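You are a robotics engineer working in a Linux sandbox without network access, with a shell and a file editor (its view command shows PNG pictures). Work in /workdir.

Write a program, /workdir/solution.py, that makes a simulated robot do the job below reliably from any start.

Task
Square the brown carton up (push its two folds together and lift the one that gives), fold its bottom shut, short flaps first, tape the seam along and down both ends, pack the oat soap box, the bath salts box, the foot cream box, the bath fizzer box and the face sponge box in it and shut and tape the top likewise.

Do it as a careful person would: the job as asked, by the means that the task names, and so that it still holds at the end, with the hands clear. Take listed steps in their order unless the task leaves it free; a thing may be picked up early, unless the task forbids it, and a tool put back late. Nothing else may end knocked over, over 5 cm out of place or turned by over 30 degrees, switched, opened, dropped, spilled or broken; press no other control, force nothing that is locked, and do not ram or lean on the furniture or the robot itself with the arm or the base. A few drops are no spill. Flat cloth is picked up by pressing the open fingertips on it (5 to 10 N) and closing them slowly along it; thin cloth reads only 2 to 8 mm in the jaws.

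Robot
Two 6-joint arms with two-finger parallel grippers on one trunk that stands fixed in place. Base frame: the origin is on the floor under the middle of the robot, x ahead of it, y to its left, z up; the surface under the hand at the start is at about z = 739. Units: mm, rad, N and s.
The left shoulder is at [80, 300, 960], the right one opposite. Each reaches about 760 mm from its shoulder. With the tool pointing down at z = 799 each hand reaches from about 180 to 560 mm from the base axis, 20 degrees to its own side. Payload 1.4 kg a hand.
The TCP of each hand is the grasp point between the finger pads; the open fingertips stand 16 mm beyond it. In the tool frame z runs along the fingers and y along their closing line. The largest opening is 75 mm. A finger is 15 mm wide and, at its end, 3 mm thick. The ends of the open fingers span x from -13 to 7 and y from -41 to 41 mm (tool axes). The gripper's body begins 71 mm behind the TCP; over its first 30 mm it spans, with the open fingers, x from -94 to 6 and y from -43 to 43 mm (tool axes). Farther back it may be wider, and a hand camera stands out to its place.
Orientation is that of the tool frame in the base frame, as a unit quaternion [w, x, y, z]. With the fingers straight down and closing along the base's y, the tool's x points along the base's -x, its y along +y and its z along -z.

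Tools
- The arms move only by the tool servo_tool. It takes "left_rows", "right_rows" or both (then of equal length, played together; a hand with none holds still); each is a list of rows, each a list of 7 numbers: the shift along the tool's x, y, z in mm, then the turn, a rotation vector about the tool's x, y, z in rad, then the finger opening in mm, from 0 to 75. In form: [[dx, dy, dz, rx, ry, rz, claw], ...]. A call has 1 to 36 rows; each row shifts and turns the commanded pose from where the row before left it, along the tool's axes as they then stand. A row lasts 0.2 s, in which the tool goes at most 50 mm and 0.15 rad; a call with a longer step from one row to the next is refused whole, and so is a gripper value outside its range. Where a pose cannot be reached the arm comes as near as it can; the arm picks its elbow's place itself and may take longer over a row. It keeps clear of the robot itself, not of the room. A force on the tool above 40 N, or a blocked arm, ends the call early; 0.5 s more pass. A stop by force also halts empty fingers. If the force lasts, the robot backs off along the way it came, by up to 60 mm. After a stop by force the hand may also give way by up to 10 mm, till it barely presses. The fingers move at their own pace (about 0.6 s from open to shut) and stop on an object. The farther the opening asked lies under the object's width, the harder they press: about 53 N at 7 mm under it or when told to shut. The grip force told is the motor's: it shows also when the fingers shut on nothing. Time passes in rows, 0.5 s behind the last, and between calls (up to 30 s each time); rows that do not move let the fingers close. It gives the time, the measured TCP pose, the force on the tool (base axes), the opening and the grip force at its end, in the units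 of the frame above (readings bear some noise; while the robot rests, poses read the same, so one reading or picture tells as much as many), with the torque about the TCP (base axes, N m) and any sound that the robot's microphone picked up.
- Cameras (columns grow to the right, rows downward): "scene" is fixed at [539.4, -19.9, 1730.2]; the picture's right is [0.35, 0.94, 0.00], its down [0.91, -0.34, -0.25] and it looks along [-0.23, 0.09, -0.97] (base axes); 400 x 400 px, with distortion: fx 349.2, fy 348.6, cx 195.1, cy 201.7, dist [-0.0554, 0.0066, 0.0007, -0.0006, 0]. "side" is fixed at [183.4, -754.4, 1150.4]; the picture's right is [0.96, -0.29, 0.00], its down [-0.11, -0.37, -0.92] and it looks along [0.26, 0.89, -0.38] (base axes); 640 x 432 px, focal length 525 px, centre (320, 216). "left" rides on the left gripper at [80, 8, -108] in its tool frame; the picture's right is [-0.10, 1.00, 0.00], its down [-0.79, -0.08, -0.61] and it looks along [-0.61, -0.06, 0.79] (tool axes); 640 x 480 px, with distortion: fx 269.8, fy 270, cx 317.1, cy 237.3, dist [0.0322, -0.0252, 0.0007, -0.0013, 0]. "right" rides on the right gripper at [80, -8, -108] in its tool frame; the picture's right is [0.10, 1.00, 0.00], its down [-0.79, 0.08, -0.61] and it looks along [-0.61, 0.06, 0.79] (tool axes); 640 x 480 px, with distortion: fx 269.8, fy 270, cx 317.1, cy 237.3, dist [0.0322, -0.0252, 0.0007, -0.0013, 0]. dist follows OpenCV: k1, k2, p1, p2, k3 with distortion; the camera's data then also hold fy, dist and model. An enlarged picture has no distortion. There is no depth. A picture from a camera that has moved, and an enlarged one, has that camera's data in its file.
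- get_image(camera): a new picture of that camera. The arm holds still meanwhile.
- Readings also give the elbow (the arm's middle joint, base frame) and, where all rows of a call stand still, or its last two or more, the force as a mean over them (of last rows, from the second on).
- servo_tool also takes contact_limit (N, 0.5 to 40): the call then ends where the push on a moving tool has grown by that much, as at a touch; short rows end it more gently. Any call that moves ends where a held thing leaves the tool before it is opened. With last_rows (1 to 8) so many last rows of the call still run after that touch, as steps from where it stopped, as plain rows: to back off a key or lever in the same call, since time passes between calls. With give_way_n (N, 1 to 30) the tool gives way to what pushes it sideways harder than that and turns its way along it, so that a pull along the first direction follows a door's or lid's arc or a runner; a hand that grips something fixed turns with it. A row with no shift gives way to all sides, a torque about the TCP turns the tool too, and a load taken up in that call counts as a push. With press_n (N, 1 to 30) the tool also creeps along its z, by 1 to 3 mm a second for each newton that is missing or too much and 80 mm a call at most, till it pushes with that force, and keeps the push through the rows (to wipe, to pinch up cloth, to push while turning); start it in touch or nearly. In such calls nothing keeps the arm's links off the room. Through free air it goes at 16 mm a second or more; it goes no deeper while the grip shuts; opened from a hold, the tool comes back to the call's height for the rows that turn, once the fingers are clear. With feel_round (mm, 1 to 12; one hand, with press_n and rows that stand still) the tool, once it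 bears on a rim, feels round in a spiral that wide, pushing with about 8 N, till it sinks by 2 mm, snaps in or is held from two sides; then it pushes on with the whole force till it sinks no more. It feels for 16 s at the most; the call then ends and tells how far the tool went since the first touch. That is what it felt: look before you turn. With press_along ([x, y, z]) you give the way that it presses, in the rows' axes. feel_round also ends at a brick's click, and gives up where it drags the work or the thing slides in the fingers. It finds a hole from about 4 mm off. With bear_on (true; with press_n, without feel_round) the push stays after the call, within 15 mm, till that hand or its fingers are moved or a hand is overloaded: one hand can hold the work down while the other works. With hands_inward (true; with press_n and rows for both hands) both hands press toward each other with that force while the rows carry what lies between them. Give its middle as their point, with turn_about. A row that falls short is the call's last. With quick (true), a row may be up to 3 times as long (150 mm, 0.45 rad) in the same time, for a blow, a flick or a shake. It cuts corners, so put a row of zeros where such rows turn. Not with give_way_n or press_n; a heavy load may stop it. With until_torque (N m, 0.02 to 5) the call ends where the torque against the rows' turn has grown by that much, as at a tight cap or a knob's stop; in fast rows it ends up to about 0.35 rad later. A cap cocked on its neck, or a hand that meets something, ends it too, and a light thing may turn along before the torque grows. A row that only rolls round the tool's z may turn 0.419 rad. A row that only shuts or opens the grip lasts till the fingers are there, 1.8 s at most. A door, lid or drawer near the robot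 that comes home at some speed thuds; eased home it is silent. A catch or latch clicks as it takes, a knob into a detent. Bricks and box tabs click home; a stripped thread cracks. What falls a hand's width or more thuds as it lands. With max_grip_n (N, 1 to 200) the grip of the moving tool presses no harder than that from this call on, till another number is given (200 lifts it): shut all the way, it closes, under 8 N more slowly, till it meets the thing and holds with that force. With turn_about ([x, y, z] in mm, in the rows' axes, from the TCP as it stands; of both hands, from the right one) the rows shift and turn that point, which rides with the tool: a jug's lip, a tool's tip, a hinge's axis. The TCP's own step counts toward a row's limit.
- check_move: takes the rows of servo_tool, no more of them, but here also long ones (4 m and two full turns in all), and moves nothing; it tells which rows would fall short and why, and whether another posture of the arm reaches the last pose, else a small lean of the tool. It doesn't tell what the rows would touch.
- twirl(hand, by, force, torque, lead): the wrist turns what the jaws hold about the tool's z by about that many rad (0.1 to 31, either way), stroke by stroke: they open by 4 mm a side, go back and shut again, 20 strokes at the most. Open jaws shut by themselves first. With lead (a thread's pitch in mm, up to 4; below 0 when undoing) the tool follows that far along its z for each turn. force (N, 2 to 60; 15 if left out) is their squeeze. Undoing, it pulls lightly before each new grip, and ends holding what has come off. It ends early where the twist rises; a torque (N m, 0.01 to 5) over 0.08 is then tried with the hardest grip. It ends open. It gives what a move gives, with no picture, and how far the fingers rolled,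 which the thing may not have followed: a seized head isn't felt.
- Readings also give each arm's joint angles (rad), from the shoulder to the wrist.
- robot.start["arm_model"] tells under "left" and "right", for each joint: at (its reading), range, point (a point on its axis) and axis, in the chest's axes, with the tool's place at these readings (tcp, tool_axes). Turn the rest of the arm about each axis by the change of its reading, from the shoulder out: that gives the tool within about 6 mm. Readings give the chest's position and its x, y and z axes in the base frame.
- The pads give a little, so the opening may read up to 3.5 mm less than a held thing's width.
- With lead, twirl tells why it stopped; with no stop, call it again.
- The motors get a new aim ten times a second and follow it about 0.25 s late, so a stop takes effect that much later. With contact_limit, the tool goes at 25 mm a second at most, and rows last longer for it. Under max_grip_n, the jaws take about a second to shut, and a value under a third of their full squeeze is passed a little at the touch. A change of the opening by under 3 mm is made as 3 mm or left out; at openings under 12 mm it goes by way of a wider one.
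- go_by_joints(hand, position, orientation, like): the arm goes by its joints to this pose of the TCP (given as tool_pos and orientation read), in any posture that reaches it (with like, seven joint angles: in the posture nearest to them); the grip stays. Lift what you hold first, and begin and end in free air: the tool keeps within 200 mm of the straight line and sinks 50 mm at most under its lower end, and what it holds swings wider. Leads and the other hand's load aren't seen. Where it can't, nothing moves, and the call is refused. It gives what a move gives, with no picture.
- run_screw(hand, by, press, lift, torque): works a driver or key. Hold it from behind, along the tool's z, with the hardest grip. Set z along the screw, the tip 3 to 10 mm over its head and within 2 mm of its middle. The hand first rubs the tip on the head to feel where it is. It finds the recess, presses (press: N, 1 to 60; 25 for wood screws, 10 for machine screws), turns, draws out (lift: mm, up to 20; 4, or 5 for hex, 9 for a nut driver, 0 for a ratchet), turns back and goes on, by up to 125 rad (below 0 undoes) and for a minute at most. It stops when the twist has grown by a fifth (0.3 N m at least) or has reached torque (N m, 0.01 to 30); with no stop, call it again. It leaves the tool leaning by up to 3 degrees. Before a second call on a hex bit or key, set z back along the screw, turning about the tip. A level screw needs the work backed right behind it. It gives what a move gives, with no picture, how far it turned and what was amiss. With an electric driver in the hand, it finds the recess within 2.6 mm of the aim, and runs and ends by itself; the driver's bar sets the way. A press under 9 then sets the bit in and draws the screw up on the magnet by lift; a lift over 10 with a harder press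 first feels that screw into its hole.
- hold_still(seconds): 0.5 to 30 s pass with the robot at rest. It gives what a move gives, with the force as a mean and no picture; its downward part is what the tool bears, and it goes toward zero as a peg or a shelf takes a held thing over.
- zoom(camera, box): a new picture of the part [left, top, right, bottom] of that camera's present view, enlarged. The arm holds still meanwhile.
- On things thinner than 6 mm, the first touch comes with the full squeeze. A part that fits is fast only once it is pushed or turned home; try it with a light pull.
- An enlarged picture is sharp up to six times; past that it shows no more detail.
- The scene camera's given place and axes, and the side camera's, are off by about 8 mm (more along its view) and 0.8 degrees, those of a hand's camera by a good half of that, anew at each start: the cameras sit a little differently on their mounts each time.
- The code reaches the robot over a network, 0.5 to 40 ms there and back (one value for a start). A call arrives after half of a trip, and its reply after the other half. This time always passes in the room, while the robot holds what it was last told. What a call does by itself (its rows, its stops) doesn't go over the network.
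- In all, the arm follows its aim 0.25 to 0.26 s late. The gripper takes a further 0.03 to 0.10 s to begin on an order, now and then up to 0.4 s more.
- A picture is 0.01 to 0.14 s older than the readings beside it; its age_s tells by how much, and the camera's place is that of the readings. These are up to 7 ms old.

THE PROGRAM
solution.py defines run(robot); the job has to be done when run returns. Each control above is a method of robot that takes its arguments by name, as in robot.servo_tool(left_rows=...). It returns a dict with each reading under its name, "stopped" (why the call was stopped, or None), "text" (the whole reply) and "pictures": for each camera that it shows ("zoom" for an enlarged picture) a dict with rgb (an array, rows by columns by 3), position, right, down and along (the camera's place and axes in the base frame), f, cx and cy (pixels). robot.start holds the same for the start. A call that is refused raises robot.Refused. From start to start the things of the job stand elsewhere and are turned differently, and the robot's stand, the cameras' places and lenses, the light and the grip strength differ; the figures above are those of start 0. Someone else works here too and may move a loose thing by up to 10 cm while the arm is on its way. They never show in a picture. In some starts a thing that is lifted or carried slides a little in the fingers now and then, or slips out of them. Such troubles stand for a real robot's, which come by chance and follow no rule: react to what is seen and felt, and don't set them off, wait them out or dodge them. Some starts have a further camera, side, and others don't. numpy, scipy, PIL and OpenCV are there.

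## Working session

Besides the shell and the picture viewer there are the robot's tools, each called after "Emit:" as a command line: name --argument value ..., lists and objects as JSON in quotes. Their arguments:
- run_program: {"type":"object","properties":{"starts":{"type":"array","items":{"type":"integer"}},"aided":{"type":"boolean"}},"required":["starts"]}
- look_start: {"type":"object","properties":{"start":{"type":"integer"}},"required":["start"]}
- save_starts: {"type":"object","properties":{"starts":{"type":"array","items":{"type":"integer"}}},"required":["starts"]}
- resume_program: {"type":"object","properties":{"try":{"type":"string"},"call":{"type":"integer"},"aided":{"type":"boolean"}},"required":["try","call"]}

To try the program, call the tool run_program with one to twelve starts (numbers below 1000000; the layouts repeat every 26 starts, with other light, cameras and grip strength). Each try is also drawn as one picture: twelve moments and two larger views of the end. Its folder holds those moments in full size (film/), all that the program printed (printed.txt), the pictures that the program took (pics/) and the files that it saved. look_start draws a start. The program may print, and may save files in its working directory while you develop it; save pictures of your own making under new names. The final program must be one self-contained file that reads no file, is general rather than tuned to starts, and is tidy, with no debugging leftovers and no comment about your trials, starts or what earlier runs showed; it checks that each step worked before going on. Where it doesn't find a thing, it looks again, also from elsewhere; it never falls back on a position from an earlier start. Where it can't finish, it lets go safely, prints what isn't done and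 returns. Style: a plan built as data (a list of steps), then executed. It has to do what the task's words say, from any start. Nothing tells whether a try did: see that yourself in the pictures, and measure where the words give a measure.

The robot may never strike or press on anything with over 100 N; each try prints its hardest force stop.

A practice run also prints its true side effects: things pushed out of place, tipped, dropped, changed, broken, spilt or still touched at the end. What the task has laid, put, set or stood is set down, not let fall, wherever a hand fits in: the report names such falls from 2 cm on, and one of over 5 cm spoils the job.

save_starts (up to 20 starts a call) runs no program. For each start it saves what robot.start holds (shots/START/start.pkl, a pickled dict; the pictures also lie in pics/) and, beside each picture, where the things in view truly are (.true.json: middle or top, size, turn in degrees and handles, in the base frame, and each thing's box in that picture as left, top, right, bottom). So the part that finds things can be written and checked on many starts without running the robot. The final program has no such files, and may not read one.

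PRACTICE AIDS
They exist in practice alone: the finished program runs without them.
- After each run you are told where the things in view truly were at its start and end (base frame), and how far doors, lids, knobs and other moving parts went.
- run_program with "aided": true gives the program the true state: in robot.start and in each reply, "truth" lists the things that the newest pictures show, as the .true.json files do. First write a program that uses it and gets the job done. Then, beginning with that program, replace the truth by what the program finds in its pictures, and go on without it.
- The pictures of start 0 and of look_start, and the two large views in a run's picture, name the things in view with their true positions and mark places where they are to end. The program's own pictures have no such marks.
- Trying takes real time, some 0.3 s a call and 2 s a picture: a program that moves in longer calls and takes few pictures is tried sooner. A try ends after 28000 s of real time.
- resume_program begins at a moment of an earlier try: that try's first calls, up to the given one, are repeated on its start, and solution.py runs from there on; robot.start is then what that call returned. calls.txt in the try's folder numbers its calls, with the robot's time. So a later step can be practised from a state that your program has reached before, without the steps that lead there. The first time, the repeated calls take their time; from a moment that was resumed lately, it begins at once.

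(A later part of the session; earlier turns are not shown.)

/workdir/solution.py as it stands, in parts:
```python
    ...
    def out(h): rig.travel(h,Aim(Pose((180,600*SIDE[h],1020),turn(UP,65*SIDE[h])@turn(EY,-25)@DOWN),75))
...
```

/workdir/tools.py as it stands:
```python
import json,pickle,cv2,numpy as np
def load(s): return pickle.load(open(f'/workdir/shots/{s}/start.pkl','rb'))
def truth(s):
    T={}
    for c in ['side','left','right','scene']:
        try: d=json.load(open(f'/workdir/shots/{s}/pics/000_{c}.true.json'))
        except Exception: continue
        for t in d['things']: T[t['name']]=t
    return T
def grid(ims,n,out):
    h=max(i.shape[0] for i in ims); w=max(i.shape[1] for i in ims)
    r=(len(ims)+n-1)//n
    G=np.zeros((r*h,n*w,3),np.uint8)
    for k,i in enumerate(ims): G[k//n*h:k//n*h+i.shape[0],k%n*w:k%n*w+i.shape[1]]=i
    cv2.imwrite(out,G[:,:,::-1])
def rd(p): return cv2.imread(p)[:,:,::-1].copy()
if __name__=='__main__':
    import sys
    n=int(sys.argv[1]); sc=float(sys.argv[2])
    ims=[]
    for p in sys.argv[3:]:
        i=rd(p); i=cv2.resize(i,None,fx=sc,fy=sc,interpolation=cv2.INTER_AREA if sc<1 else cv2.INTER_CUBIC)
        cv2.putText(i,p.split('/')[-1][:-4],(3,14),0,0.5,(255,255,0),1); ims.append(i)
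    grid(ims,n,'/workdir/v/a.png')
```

```bash
cd /workdir
python3 - <<'E'
import pickle,numpy as np,cv2,json
D=pickle.load(open('runs/052_start10/views.pkl','rb'))
for k in (0,1,5): print({a:(b.shape if a=='rgb' else b) for a,b in D[k]['pic'].items()})
print(D[5]['truth'][:2]); print([k for k in D[5]['reading']])
import tools; print(json.dumps(tools.load(10)['arm_model']['left'])[:900]); print([k for k in tools.load(10)])
I=[cv2.resize(d['pic']['rgb'],(240,180),interpolation=cv2.INTER_AREA) for d in D[5:]]
cv2.imwrite('v/a.png',np.vstack([np.hstack(I[i:i+8]) for i in range(0,32,8)])[...,::-1])
E
grep -n "^def proj" -A10 dev/lib.py
```

```text
{'position': array([ 759.8,  442.5, 2055.1]), 'right': array([-0.3855,  0.9227,  0.    ]), 'down': array([ 0.8582,  0.3585, -0.3673]), 'along': array([-0.3389, -0.1416, -0.9301]), 'f': 469.4, 'cx': 195.1, 'cy': 201.7, 'fy': 468.5, 'dist': array([-0.0554,  0.0066,  0.0007, -0.0006,  0.    ]), 'model': 'radial', 'age_s': 0.058, 'rgb': (400, 400, 3)}
{'position': array([ 759.8,  442.5, 2055.1]), 'right': array([-0.3855,  0.9227,  0.    ]), 'down': array([ 0.8582,  0.3585, -0.3673]), 'along': array([-0.3389, -0.1416, -0.9301]), 'f': 917.6, 'cx': 389.4, 'cy': 403.2, 'age_s': 0.068, 'rgb': (400, 400, 3)}
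{'position': array([400.2, 342.3, 986.7]), 'right': array([ 0.7761,  0.5435, -0.3197]), 'down': array([ 0.6025, -0.4896,  0.6304]), 'along': array([ 0.186 , -0.6819, -0.7074]), 'f': 269.8, 'cx': 317.1, 'cy': 237.3, 'fy': 270.0, 'dist': array([ 0.0322, -0.0252,  0.0007, -0.0013,  0.    ]), 'model': 'radial', 'age_s': 0.048, 'rgb': (480, 640, 3)}
[{'name': 'brown carton', 'centre': [402.0, 141.0, 750.0], 'size': [220.0, 101.0, 4.0], 'yaw': -28.0, 'tilt': 0, 'foot_top_z': [748.0, 751.0]}, {'name': 'oat soap box', 'centre': [367.0, 489.0, 771.0], 'size': [82.0, 52.0, 32.0], 'yaw': 147.0, 'tilt': 0, 'foot_top_z': [755.0, 787.0]}]
['stopped', 'text', 'clock', 'left_tool_pos', 'left_orientation', 'left_force', 'left_mean force', 'left_ft_torque', 'left_width', 'left_grasp_force', 'left_joint angles', 'left_elbow', 'right_tool_pos', 'right_orientation', 'right_force', 'right_mean force', 'right_ft_torque', 'right_width', 'right_grasp_force', 'right_joint angles', 'right_elbow', 'chest position', 'chest axes']
{"at": [-0.35308, 0.06021, 0.0, 1.83783, 1.24669, 1.57603, -0.35011], "range": [[-2.58309, 3.01942], [-1.53589, 2.05949], [0.0, 0.0], [0.03491, 3.05433], [-1.53589, 1.53589], [0.03491, 3.10669], [-2.05949, 2.05949]], "point": [[60.0, 300.0, -40.9], [78.8, 306.9, 0.0], [78.8, 306.9, 0.0], [93.7, 312.4, 263.5], [329.4, 399.3, 241.6], [366.3, 412.9, 167.5], [329.1, 399.3, 132.3]], "axis": [[0.0, 0.0, -1.0], [-0.3458, 0.9383, 0.0], [0.0, 0.0, 0.0], [-0.3458, 0.9383, 0.0], [-0.3458, 0.9383, 0.0], [0.9383, 0.3458, -0.003], [0.0047, -0.0039, 1.0]], "slides": [false, false, false, false, false, false, false], "tcp": [284.5, 399.7, 1.5], "tool_axes": [[-1.0, -0.0029, 0.0047], [-0.0029, 1.0, 0.0039], [-0.0047, 0.0039, -1.0]]}
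['stopped', 'text', 'clock', 'left_tool_pos', 'left_orientation', 'left_force', 'left_ft_torque', 'left_width', 'left_grasp_force', 'left_joint angles', 'left_elbow', 'right_tool_pos', 'right_orientation', 'right_force', 'right_ft_torque', 'right_width', 'right_grasp_force', 'right_joint angles', 'right_elbow', 'chest position', 'chest axes', 'pictures', 'arm_model']
87:def proj(c,P):
88-    d=np.asarray(P,float)-c['position']; z=d@c['along']; x=d@c['right']/z; y=d@c['down']/z
89-    if 'dist' in c:
90-        k1,k2,p1,p2,k3=c['dist']; r2=x*x+y*y; m=1+k1*r2+k2*r2*r2; x,y=x*m+2*p1*x*y+p2*(r2+2*x*x),y*m+p1*(r2+2*y*y)+2*p2*x*y
91-    return np.stack([c['cx']+c['f']*x,c['cy']+c.get('fy',c['f'])*y],-1)
92-def zoom_at(b,name,c,P,half):
93-    x,y=proj(c,P); H,W=c['rgb'].shape[:2]; hy=half*H/W
94-    x=np.clip(x,half,W-half); y=np.clip(y,hy,H-hy)
95-    return b.zoom(name,[x-half,y-hy,x+half,y+hy])
96-def cams(s): return pickle.load(open(f'/workdir/shots/{s}/start.pkl','rb'))['pictures']
97-def tp(b,h): p,R=b.pose(h); return p+16*R[:,2]
```

View /workdir/v/a.png

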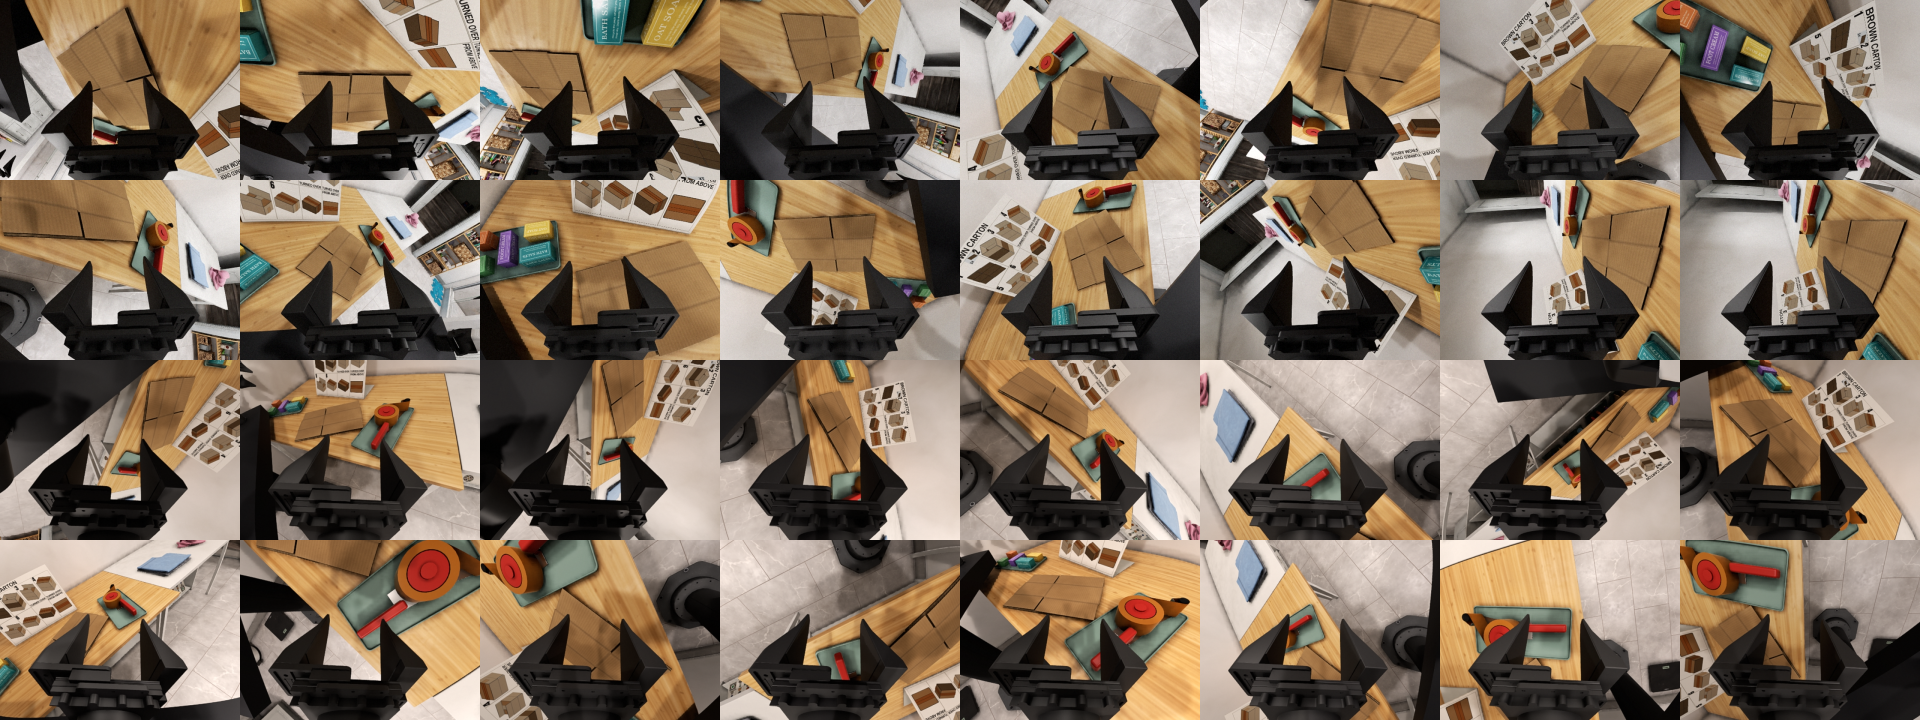

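```bash
cd /workdir && ls && ls runs | tail -8
```

```text
__pycache__
dev
last.sh
pics
runs
shots
solution.py
src
start0
tools.py
v
047_start4
048_start4
049_start4
050_start4
051_start4
052_start1
052_start10
052_start4
```

```bash
cd /workdir && cat src/a_geometry.py src/b_motion.py
```

```text
import itertools
from collections import namedtuple

import cv2
import numpy as np
from scipy import ndimage, optimize
from scipy.spatial.transform import Rotation

# ---------------------------------------------------------------- geometry

EX, EY, UP = np.eye(3)
ZERO = np.zeros(3)
SIDE = {"left": 1, "right": -1}
OTHER = {"left": "right", "right": "left"}


class Failed(Exception):
    """A step did not reach its goal."""


def vec(*parts):
    return np.array(parts, float)


def norm(v):
    return np.linalg.norm(v, axis=-1)


def unit(v):
    v = np.asarray(v, float)
    return v / norm(v)[..., None]


def cos(degrees):
    return np.cos(np.radians(degrees))


def sin(degrees):
    return np.sin(np.radians(degrees))


def heading(v):
    return np.degrees(np.arctan2(v[1], v[0]))


def wrap(degrees, period=360):
    return (degrees + period / 2) % period - period / 2


def turn(axis, degrees):
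    return Rotation.from_rotvec(unit(axis) * np.radians(degrees)).as_matrix()


def turn_vector(R):
    return Rotation.from_matrix(R).as_rotvec()


def axes(z, x):
    """The frame with this z whose x lies nearest to the given one."""
    z = unit(z)
    x = unit(x - z * np.dot(x, z))
    return np.column_stack([x, np.cross(z, x), z])


class Pose:
    def __init__(self, p=ZERO, R=np.eye(3)):
        self.p, self.R = np.array(p, float), R

    def __matmul__(self, other):
        if isinstance(other, Pose):
            return Pose(self.p + self.R @ other.p, self.R @ other.R)
        return self.p + np.asarray(other, float) @ self.R.T

    def __add__(self, shift):
        return Pose(self.p + shift, self.R)

    def inverse(self):
        return Pose(-self.R.T @ self.p, self.R.T)

    def toward(self, other, share):
        step = Rotation.from_rotvec(turn_vector(self.R.T @ other.R) * share)
        return Pose(self.p + (other.p - self.p) * share, self.R @ step.as_matrix())

    def back(self, distance):
        return self + -distance * self.R[:, 2]


Block = namedtuple("Block", "pose half")


def block_gap(balls, block):
    """Least distance from balls (..., n, 4) to a block."""
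    d = np.abs((balls[..., :3] - block.pose.p) @ block.pose.R) - block.half
    return (norm(np.maximum(d, 0)) + np.minimum(d.max(-1), 0) - balls[..., 3]).min(-1)


def ball_gap(a, b):
    p, q = a[..., :3], b[..., :3]
    square = (p * p).sum(-1)[..., None] + (q * q).sum(-1)[..., None, :]
    square = square - 2 * p @ np.swapaxes(q, -1, -2)
    return (np.sqrt(np.abs(square)) - a[..., None, 3] - b[..., None, :, 3]).min((-1, -2))


# ---------------------------------------------------------------- arm model

SHOULDER = vec(60, 300, 960)
UPPER_ARM, FOREARM, WRIST_LINK, ELBOW_BEND = 264, 252.2, 74, 0.24
WRIST_TO_TCP = vec(44, 0, 166.3)
TIP = vec(0, 0, 16)
JOINT_LOW = vec(-2.58, -1.535, 0.035, -1.535, 0.035, -2.059)
JOINT_HIGH = vec(3.02, 2.059, 3.054, 1.535, 3.106, 2.059)
JOINT_STIFFNESS = vec(80, 80, 80, 10, 10, 10) * 1000
ROBOT_BLOCKS = [Block(Pose((60, 0, 862)), vec(120, 415, 31)),
                Block(Pose((0, 0, 1300)), vec(45, 45, 420))]


def forward(hand, q):
    """Tool places, tool axes and link points for joint angles (..., 6)."""
    q = np.asarray(q, float)[..., None]
    s = -SIDE[hand]
    ahead = np.cos(q[..., 0, :]) * EX + s * np.sin(q[..., 0, :]) * EY
    across = np.cos(q[..., 0, :]) * EY - s * np.sin(q[..., 0, :]) * EX

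    def along(angle):
        return ahead * np.cos(angle) + UP * np.sin(angle)

    a1 = np.pi / 2 - q[..., 1, :]
    a2 = a1 - q[..., 2, :] + ELBOW_BEND
    a3 = a2 - q[..., 3, :] - ELBOW_BEND
    shoulder = SHOULDER * (1, -s, 1) + 20 * ahead
    elbow = shoulder + UPPER_ARM * along(a1)
    pitch = elbow + FOREARM * along(a2)
    link, out = along(a3), along(a3 + np.pi / 2)
    wrist = pitch + WRIST_LINK * link
    yaw, roll = q[..., 4, :] - np.pi / 2, q[..., 5, :]
    z = link * np.cos(yaw) - s * across * np.sin(yaw)
    side = across * np.cos(yaw) + s * link * np.sin(yaw)
    x = -out * np.cos(roll) + s * side * np.sin(roll)
    y = side * np.cos(roll) + s * out * np.sin(roll)
    R = np.stack([x, y, z], -1)
    return wrist + R @ WRIST_TO_TCP, R, (shoulder, elbow, pitch, wrist, along(a2 + np.pi / 2), out)


def tool_pose(hand, q):
    return Pose(*forward(hand, q)[:2])


def joints(hand, pose):
    """Joint angles for a tool pose, and how far (rad) they are from any limit."""
    s = -SIDE[hand]
    v = pose @ -WRIST_TO_TCP - SHOULDER * (1, -s, 1)
    swing = np.arctan2(v[1], v[0])
    ahead = vec(np.cos(swing), np.sin(swing), 0)
    x, y, z = pose.R.T
    a3 = np.arctan2(z[2], z @ ahead)
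    a3 -= 2 * np.pi * (a3 > 2)
    out = UP * np.cos(a3) - ahead * np.sin(a3)
    yaw = np.arcsin(np.clip(s * (z[0] * ahead[1] - z[1] * ahead[0]), -1, 1))
    far, high = v @ ahead - 20 - WRIST_LINK * np.cos(a3), v[2] - WRIST_LINK * np.sin(a3)
    span = np.hypot(far, high)
    bend = (span ** 2 - UPPER_ARM ** 2 - FOREARM ** 2) / (2 * UPPER_ARM * FOREARM)
    bend = np.arccos(np.clip(bend, -1, 1))
    a1 = np.arctan2(high, far) + np.arctan2(FOREARM * np.sin(bend),
                                            UPPER_ARM + FOREARM * np.cos(bend))
    q = vec(s * swing, np.pi / 2 - a1, bend + ELBOW_BEND, a1 - bend - a3 - ELBOW_BEND,
            np.pi / 2 + yaw, np.arctan2(s * (y @ out), -(x @ out)))
    return q, min((q - JOINT_LOW).min(), (JOINT_HIGH - q).min(), (512 - span) / 150)


def joint_torque(hand, q, point, force):
    """Joint torques (N mm) that put out a force at a point given in the tool frame."""
    p, R, _ = forward(hand, q + 1e-5 * np.eye(7, 6, -1))
    places = p + R @ point
    return (places[1:] - places[0]) @ force / 1e-5


def hand_balls(hand, grip):
    """Balls (x, y, z, radius) that fill the gripper and its camera, in the tool frame."""
    balls = [(-44, 0, z, 31) for z in (-100, -125, -150, -175)] + [(-85, 0, -105, 14)]
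    balls += [(x, y, -84, 14) for x in (-82, -57, -32, -6) for y in (-30, 0, 30)]
    balls += [(x, SIDE[hand] * x / 10, 0.12 * x - 122, 7) for x in (0, 15, 30, 45, 60)]
    balls += [(86, 8 * SIDE[hand], -116, 16)]
    finger = [(0, 14, 2), (0, 6, 3), (-3, -4, 4), (-2, -15, 5), (-14, -15, 5), (-2, -30, 7),
              (-18, -30, 7), (-30, -32, 6), (-3, -46, 9), (-25, -46, 9), (-48, -48, 8),
              (-5, -62, 11), (-30, -62, 11), (-55, -62, 10), (-80, -63, 9)]
    balls += [(x, s * (grip / 2 + r), z, r) for s in (-1, 1) for x, z, r in finger]
    return np.array(balls, float)


def arm_balls(hand, q, carried):
    """Balls of the whole arm at joint angles (n, 6), with those that the tool carries."""
    p, R, (shoulder, elbow, pitch, wrist, over, out) = forward(hand, q)
    links = [(shoulder + (elbow - shoulder) * t, 40) for t in np.linspace(0.3, 1, 5)]
    links += [(elbow + (pitch - elbow) * t + 55 * (1 - t) * over, 36) for t in np.linspace(0, 1, 8)]
    links += [(wrist + 45 * out, 30), (wrist + 68 * out, 31),
              (pitch + (wrist - pitch) / 3 + 25 * out, 28)]
    centres = np.concatenate([p[:, None] + carried[:, :3] @ np.swapaxes(R, 1, 2),
                              np.stack([c for c, _ in links], 1)], 1)
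    radii = np.concatenate([carried[:, 3], [r for _, r in links]])
    return np.dstack([centres, np.broadcast_to(radii, centres.shape[:2])])
from a_geometry import *

# ---------------------------------------------------------------- motion

Aim = namedtuple("Aim", "pose grip force near", defaults=(None, ZERO, ()))
Aim.__doc__ = """A tool pose, the finger opening, the force to put on the work there,
and the blocks that nothing but the fingertips may touch."""
Load = namedtuple("Load", "balls weight centre contact")
NO_LOAD = Load(np.zeros((0, 4)), 0, ZERO, TIP)


def tip_at(point, R):
    return Pose(point - R @ TIP, R)


class Arm:
    def __init__(self, hand, pose, grip):
        self.hand = hand
        self.aim = Aim(pose, grip)
        self.command = pose
        self.load = NO_LOAD

    def yielding(self, aim):
        """The command under which the soft joints come to rest at the aim."""
        q = joints(self.hand, aim.pose)[0]
        torque = joint_torque(self.hand, q, self.load.contact, aim.force)
        torque += joint_torque(self.hand, q, self.load.centre, UP * self.load.weight)
        return tool_pose(self.hand, np.clip(q + torque / JOINT_STIFFNESS, JOINT_LOW, JOINT_HIGH))

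    def balls(self, q, grip=None):
        grip = self.aim.grip if grip is None else grip
        carried = np.vstack([hand_balls(self.hand, grip), self.load.balls])
        return arm_balls(self.hand, np.atleast_2d(q), carried)

    def joints(self):
        return joints(self.hand, self.aim.pose)[0]


class Rig:
    """The robot, its last readings and the blocks that its arms keep clear of."""

    def __init__(self, robot):
        self.robot = robot
        self.reading = robot.start
        self.arms = {h: Arm(h, self.pose(h), min(75, self.width(h))) for h in SIDE}
        self.blocks = {}
        self.random = np.random.default_rng(0)

    def pose(self, hand):
        w, x, y, z = self.reading[hand + "_orientation"]
        return Pose(self.reading[hand + "_tool_pos"], Rotation.from_quat([x, y, z, w]).as_matrix())

    def width(self, hand):
        return self.reading[hand + "_width"]

    def force(self, hand):
        return vec(*self.reading.get(hand + "_mean force", self.reading[hand + "_force"]))

    def wait(self, seconds):
        self.reading = self.robot.hold_still(seconds=seconds)

    def move(self, paths, speed=25, rest=0):
        """Lead the hands through lists of aims, together, at so many mm a row."""
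        paths = {h: [p] if isinstance(p, Aim) else p for h, p in paths.items()}
        tracks = {h: [self.arms[h].aim] for h in paths}
        for i in range(max(map(len, paths.values()))):
            legs, count = {}, 1
            for h, path in paths.items():
                a, b = tracks[h][-1], path[min(i, len(path) - 1)]
                legs[h] = a, b
                contact = self.arms[h].load.contact
                count = max(count, norm(b.pose.p - a.pose.p) / speed, norm(b.force - a.force) / 4,
                            norm(b.pose @ contact - a.pose @ contact) / speed,
                            norm(turn_vector(a.pose.R.T @ b.pose.R)) / min(0.13, speed / 150))
            count = int(np.ceil(count - 1e-6))
            for h, (a, b) in legs.items():
                pivot = Pose(self.arms[h].load.contact)
                tracks[h] += [Aim((a.pose @ pivot).toward(b.pose @ pivot, t) @ pivot.inverse(),
                                  a.grip if b.grip is None else b.grip,
                                  a.force + (b.force - a.force) * t)
                              for t in np.arange(1, count + 1) / count]
        steps = [{h: track[k] for h, track in tracks.items()}
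                 for k in range(1, len(tracks[next(iter(tracks))]))]
        self.play(steps + steps[-1:] * rest)

    def play(self, steps):
        rows = {h: [] for h in steps[0]}
        for step in steps:
            commands = {h: self.arms[h].yielding(aim) for h, aim in step.items()}
            jumps = [self.arms[h].command.inverse() @ c for h, c in commands.items()]
            count = 1 + int(max(max(norm(j.p) / 49, norm(turn_vector(j.R)) / 0.147) for j in jumps))
            for h, aim in step.items():
                arm = self.arms[h]
                first = arm.command
                for t in np.arange(1, count + 1) / count:
                    command = first.toward(commands[h], t)
                    row = arm.command.inverse() @ command
                    rows[h].append([float(v) for v in (*row.p, *turn_vector(row.R), aim.grip)])
                    arm.command, arm.aim = command, aim
        for k in range(0, len(next(iter(rows.values()))), 36):
            self.reading = self.robot.servo_tool(**{h + "_rows": r[k:k + 36] for h, r in rows.items()})
            if self.reading["stopped"]:
                for h, arm in self.arms.items():
                    arm.command = self.pose(h)
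                    arm.aim = Aim(arm.command, 0 if arm.load.weight else min(75, self.width(h)))
                raise Failed("a move was stopped: %s" % self.reading["stopped"])

    def shift(self, hand, by, **options):
        aim = self.arms[hand].aim
        self.move({hand: Aim(aim.pose + by, aim.grip)}, **options)

    def grip(self, hand, opening):
        self.move({hand: self.arms[hand].aim._replace(grip=opening)})

    def gaps(self, hand, q, grip=None, ignore=()):
        """Clearance (mm) of the arm at each of the joint angles."""
        balls = self.arms[hand].balls(q, grip)
        blocks = ROBOT_BLOCKS + [b for name, b in self.blocks.items() if name not in ignore]
        gaps = [block_gap(balls, block) for block in blocks]
        if "other arm" not in ignore:
            other = self.arms[OTHER[hand]]
            gaps.append(ball_gap(balls, other.balls(other.joints())) - 10)
        return np.min(gaps, 0)

    def ease(self, paths, ignore=(), beat=-np.inf):
        """How easily the paths can be followed; below zero they cannot."""
        score, angles = 1, {}
        for h, path in paths.items():
            angles[h] = []
            for aim in path:
                q, margin = joints(h, aim.pose)
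                score = min(score, margin - 0.05)
                if score <= beat:
                    return score
                angles[h].append(q)
        for h, path in paths.items():
            for aim, q in zip(path, angles[h]):
                if aim.near and score > beat:
                    balls = hand_balls(h, aim.grip)
                    balls = arm_balls(h, q[None], balls[balls[:, 2] < -10])
                    score = min(score, *(block_gap(balls, block)[0] / 25 for block in aim.near))
        if score <= beat:
            return score
        grips = {h: max(a.grip or 0 for a in path) for h, path in paths.items()}
        if len(paths) == 2:
            ignore = (*ignore, "other arm")
            left, right = (self.arms[h].balls(angles[h], grips[h]) for h in SIDE)
            score = min(score, (ball_gap(left, right).min() - 10) / 60)
        for h in paths:
            score = min(score, self.gaps(h, angles[h], grips[h], ignore).min() / 60)
        return score

    def choose(self, make, options, ignore=()):
        """The easiest of the paths that make(*option) gives: (ease, option, paths)."""
        best = (-np.inf, None, None)
        for option in options:
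            paths = make(*option)
            score = self.ease(paths, ignore, best[0])
            if score > best[0]:
                best = (score, option, paths)
        return best

    def route(self, hand, goal, grip, ignore):
        """Joint angles that lead from the arm's aim to the goal through free air."""
        first = self.arms[hand].joints()
        ends = np.array([first, goal])
        weight = vec(450, 450, 400, 250, 200, 130) + 150 * bool(self.arms[hand].load.weight > 3)
        end_gaps = self.gaps(hand, ends, grip, ignore)

        def free(a, b, room):
            q = np.linspace(a, b, int(norm((b - a) * weight) / 20) + 2)
            away = norm((q[:, None] - ends) * weight)
            needed = np.minimum(room, (end_gaps - 3 + 0.1 * away).min(1))
            return all((self.gaps(hand, q[k::3], grip, ignore) >= needed[k::3]).all()
                       for k in (1, 0, 2)[:len(q)])

        def length(way):
            return norm(np.diff(way, axis=0) * weight).sum()

        low, high = JOINT_LOW + vec(.2, .8, .5, .1, .25, .1), JOINT_HIGH - vec(.2, .2, .1, .1, .25, .1)
        for room, spread in ((35, 0.5), (25, 0.8), (15, 1.2), (8, 1.2)):
            ways = [ends]
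            for _ in range(300):
                size = spread * self.random.uniform(0.2, 1)
                common = self.random.normal(0, size, 6)
                shares = [(0.5,), (0.1, 0.9), (0, 1), (0.1,), (0.9,)][self.random.integers(5)]
                vias = [first + (goal - first) * t + common + self.random.normal(0, size / 3, 6)
                        for t in shares]
                ways.append(np.array([first, *np.clip(vias, low, high), goal]))
            for way in sorted(ways, key=length):
                if all(free(a, b, room) for a, b in zip(way, way[1:])):
                    return way
        raise Failed("no free way for the %s arm" % hand)

    def travel(self, hand, aim, ignore=(), speed=40):
        """Go to an aim round everything known."""
        grip = self.arms[hand].aim.grip if aim.grip is None else aim.grip
        way = self.route(hand, joints(hand, aim.pose)[0], grip, ignore)
        path = []
        for a, b in zip(way, way[1:]):
            line = np.linspace(a, b, 9)
            p, R, _ = forward(hand, line)
            rows = max(norm(np.diff(p + R @ self.arms[hand].load.contact, axis=0)).max() / speed,
                       norm(np.diff(p, axis=0)).max() / speed,
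                       norm(turn_vector(np.swapaxes(R[:-1], 1, 2) @ R[1:])).max() / 0.125,
                       np.abs(b - a).max() / 8 / 0.2) * 8.4
            path += [Aim(tool_pose(hand, q), grip) for q in np.linspace(a, b, int(rows) + 2)[1:]]
            path.append(path[-1])
        self.move({hand: path}, speed)
```

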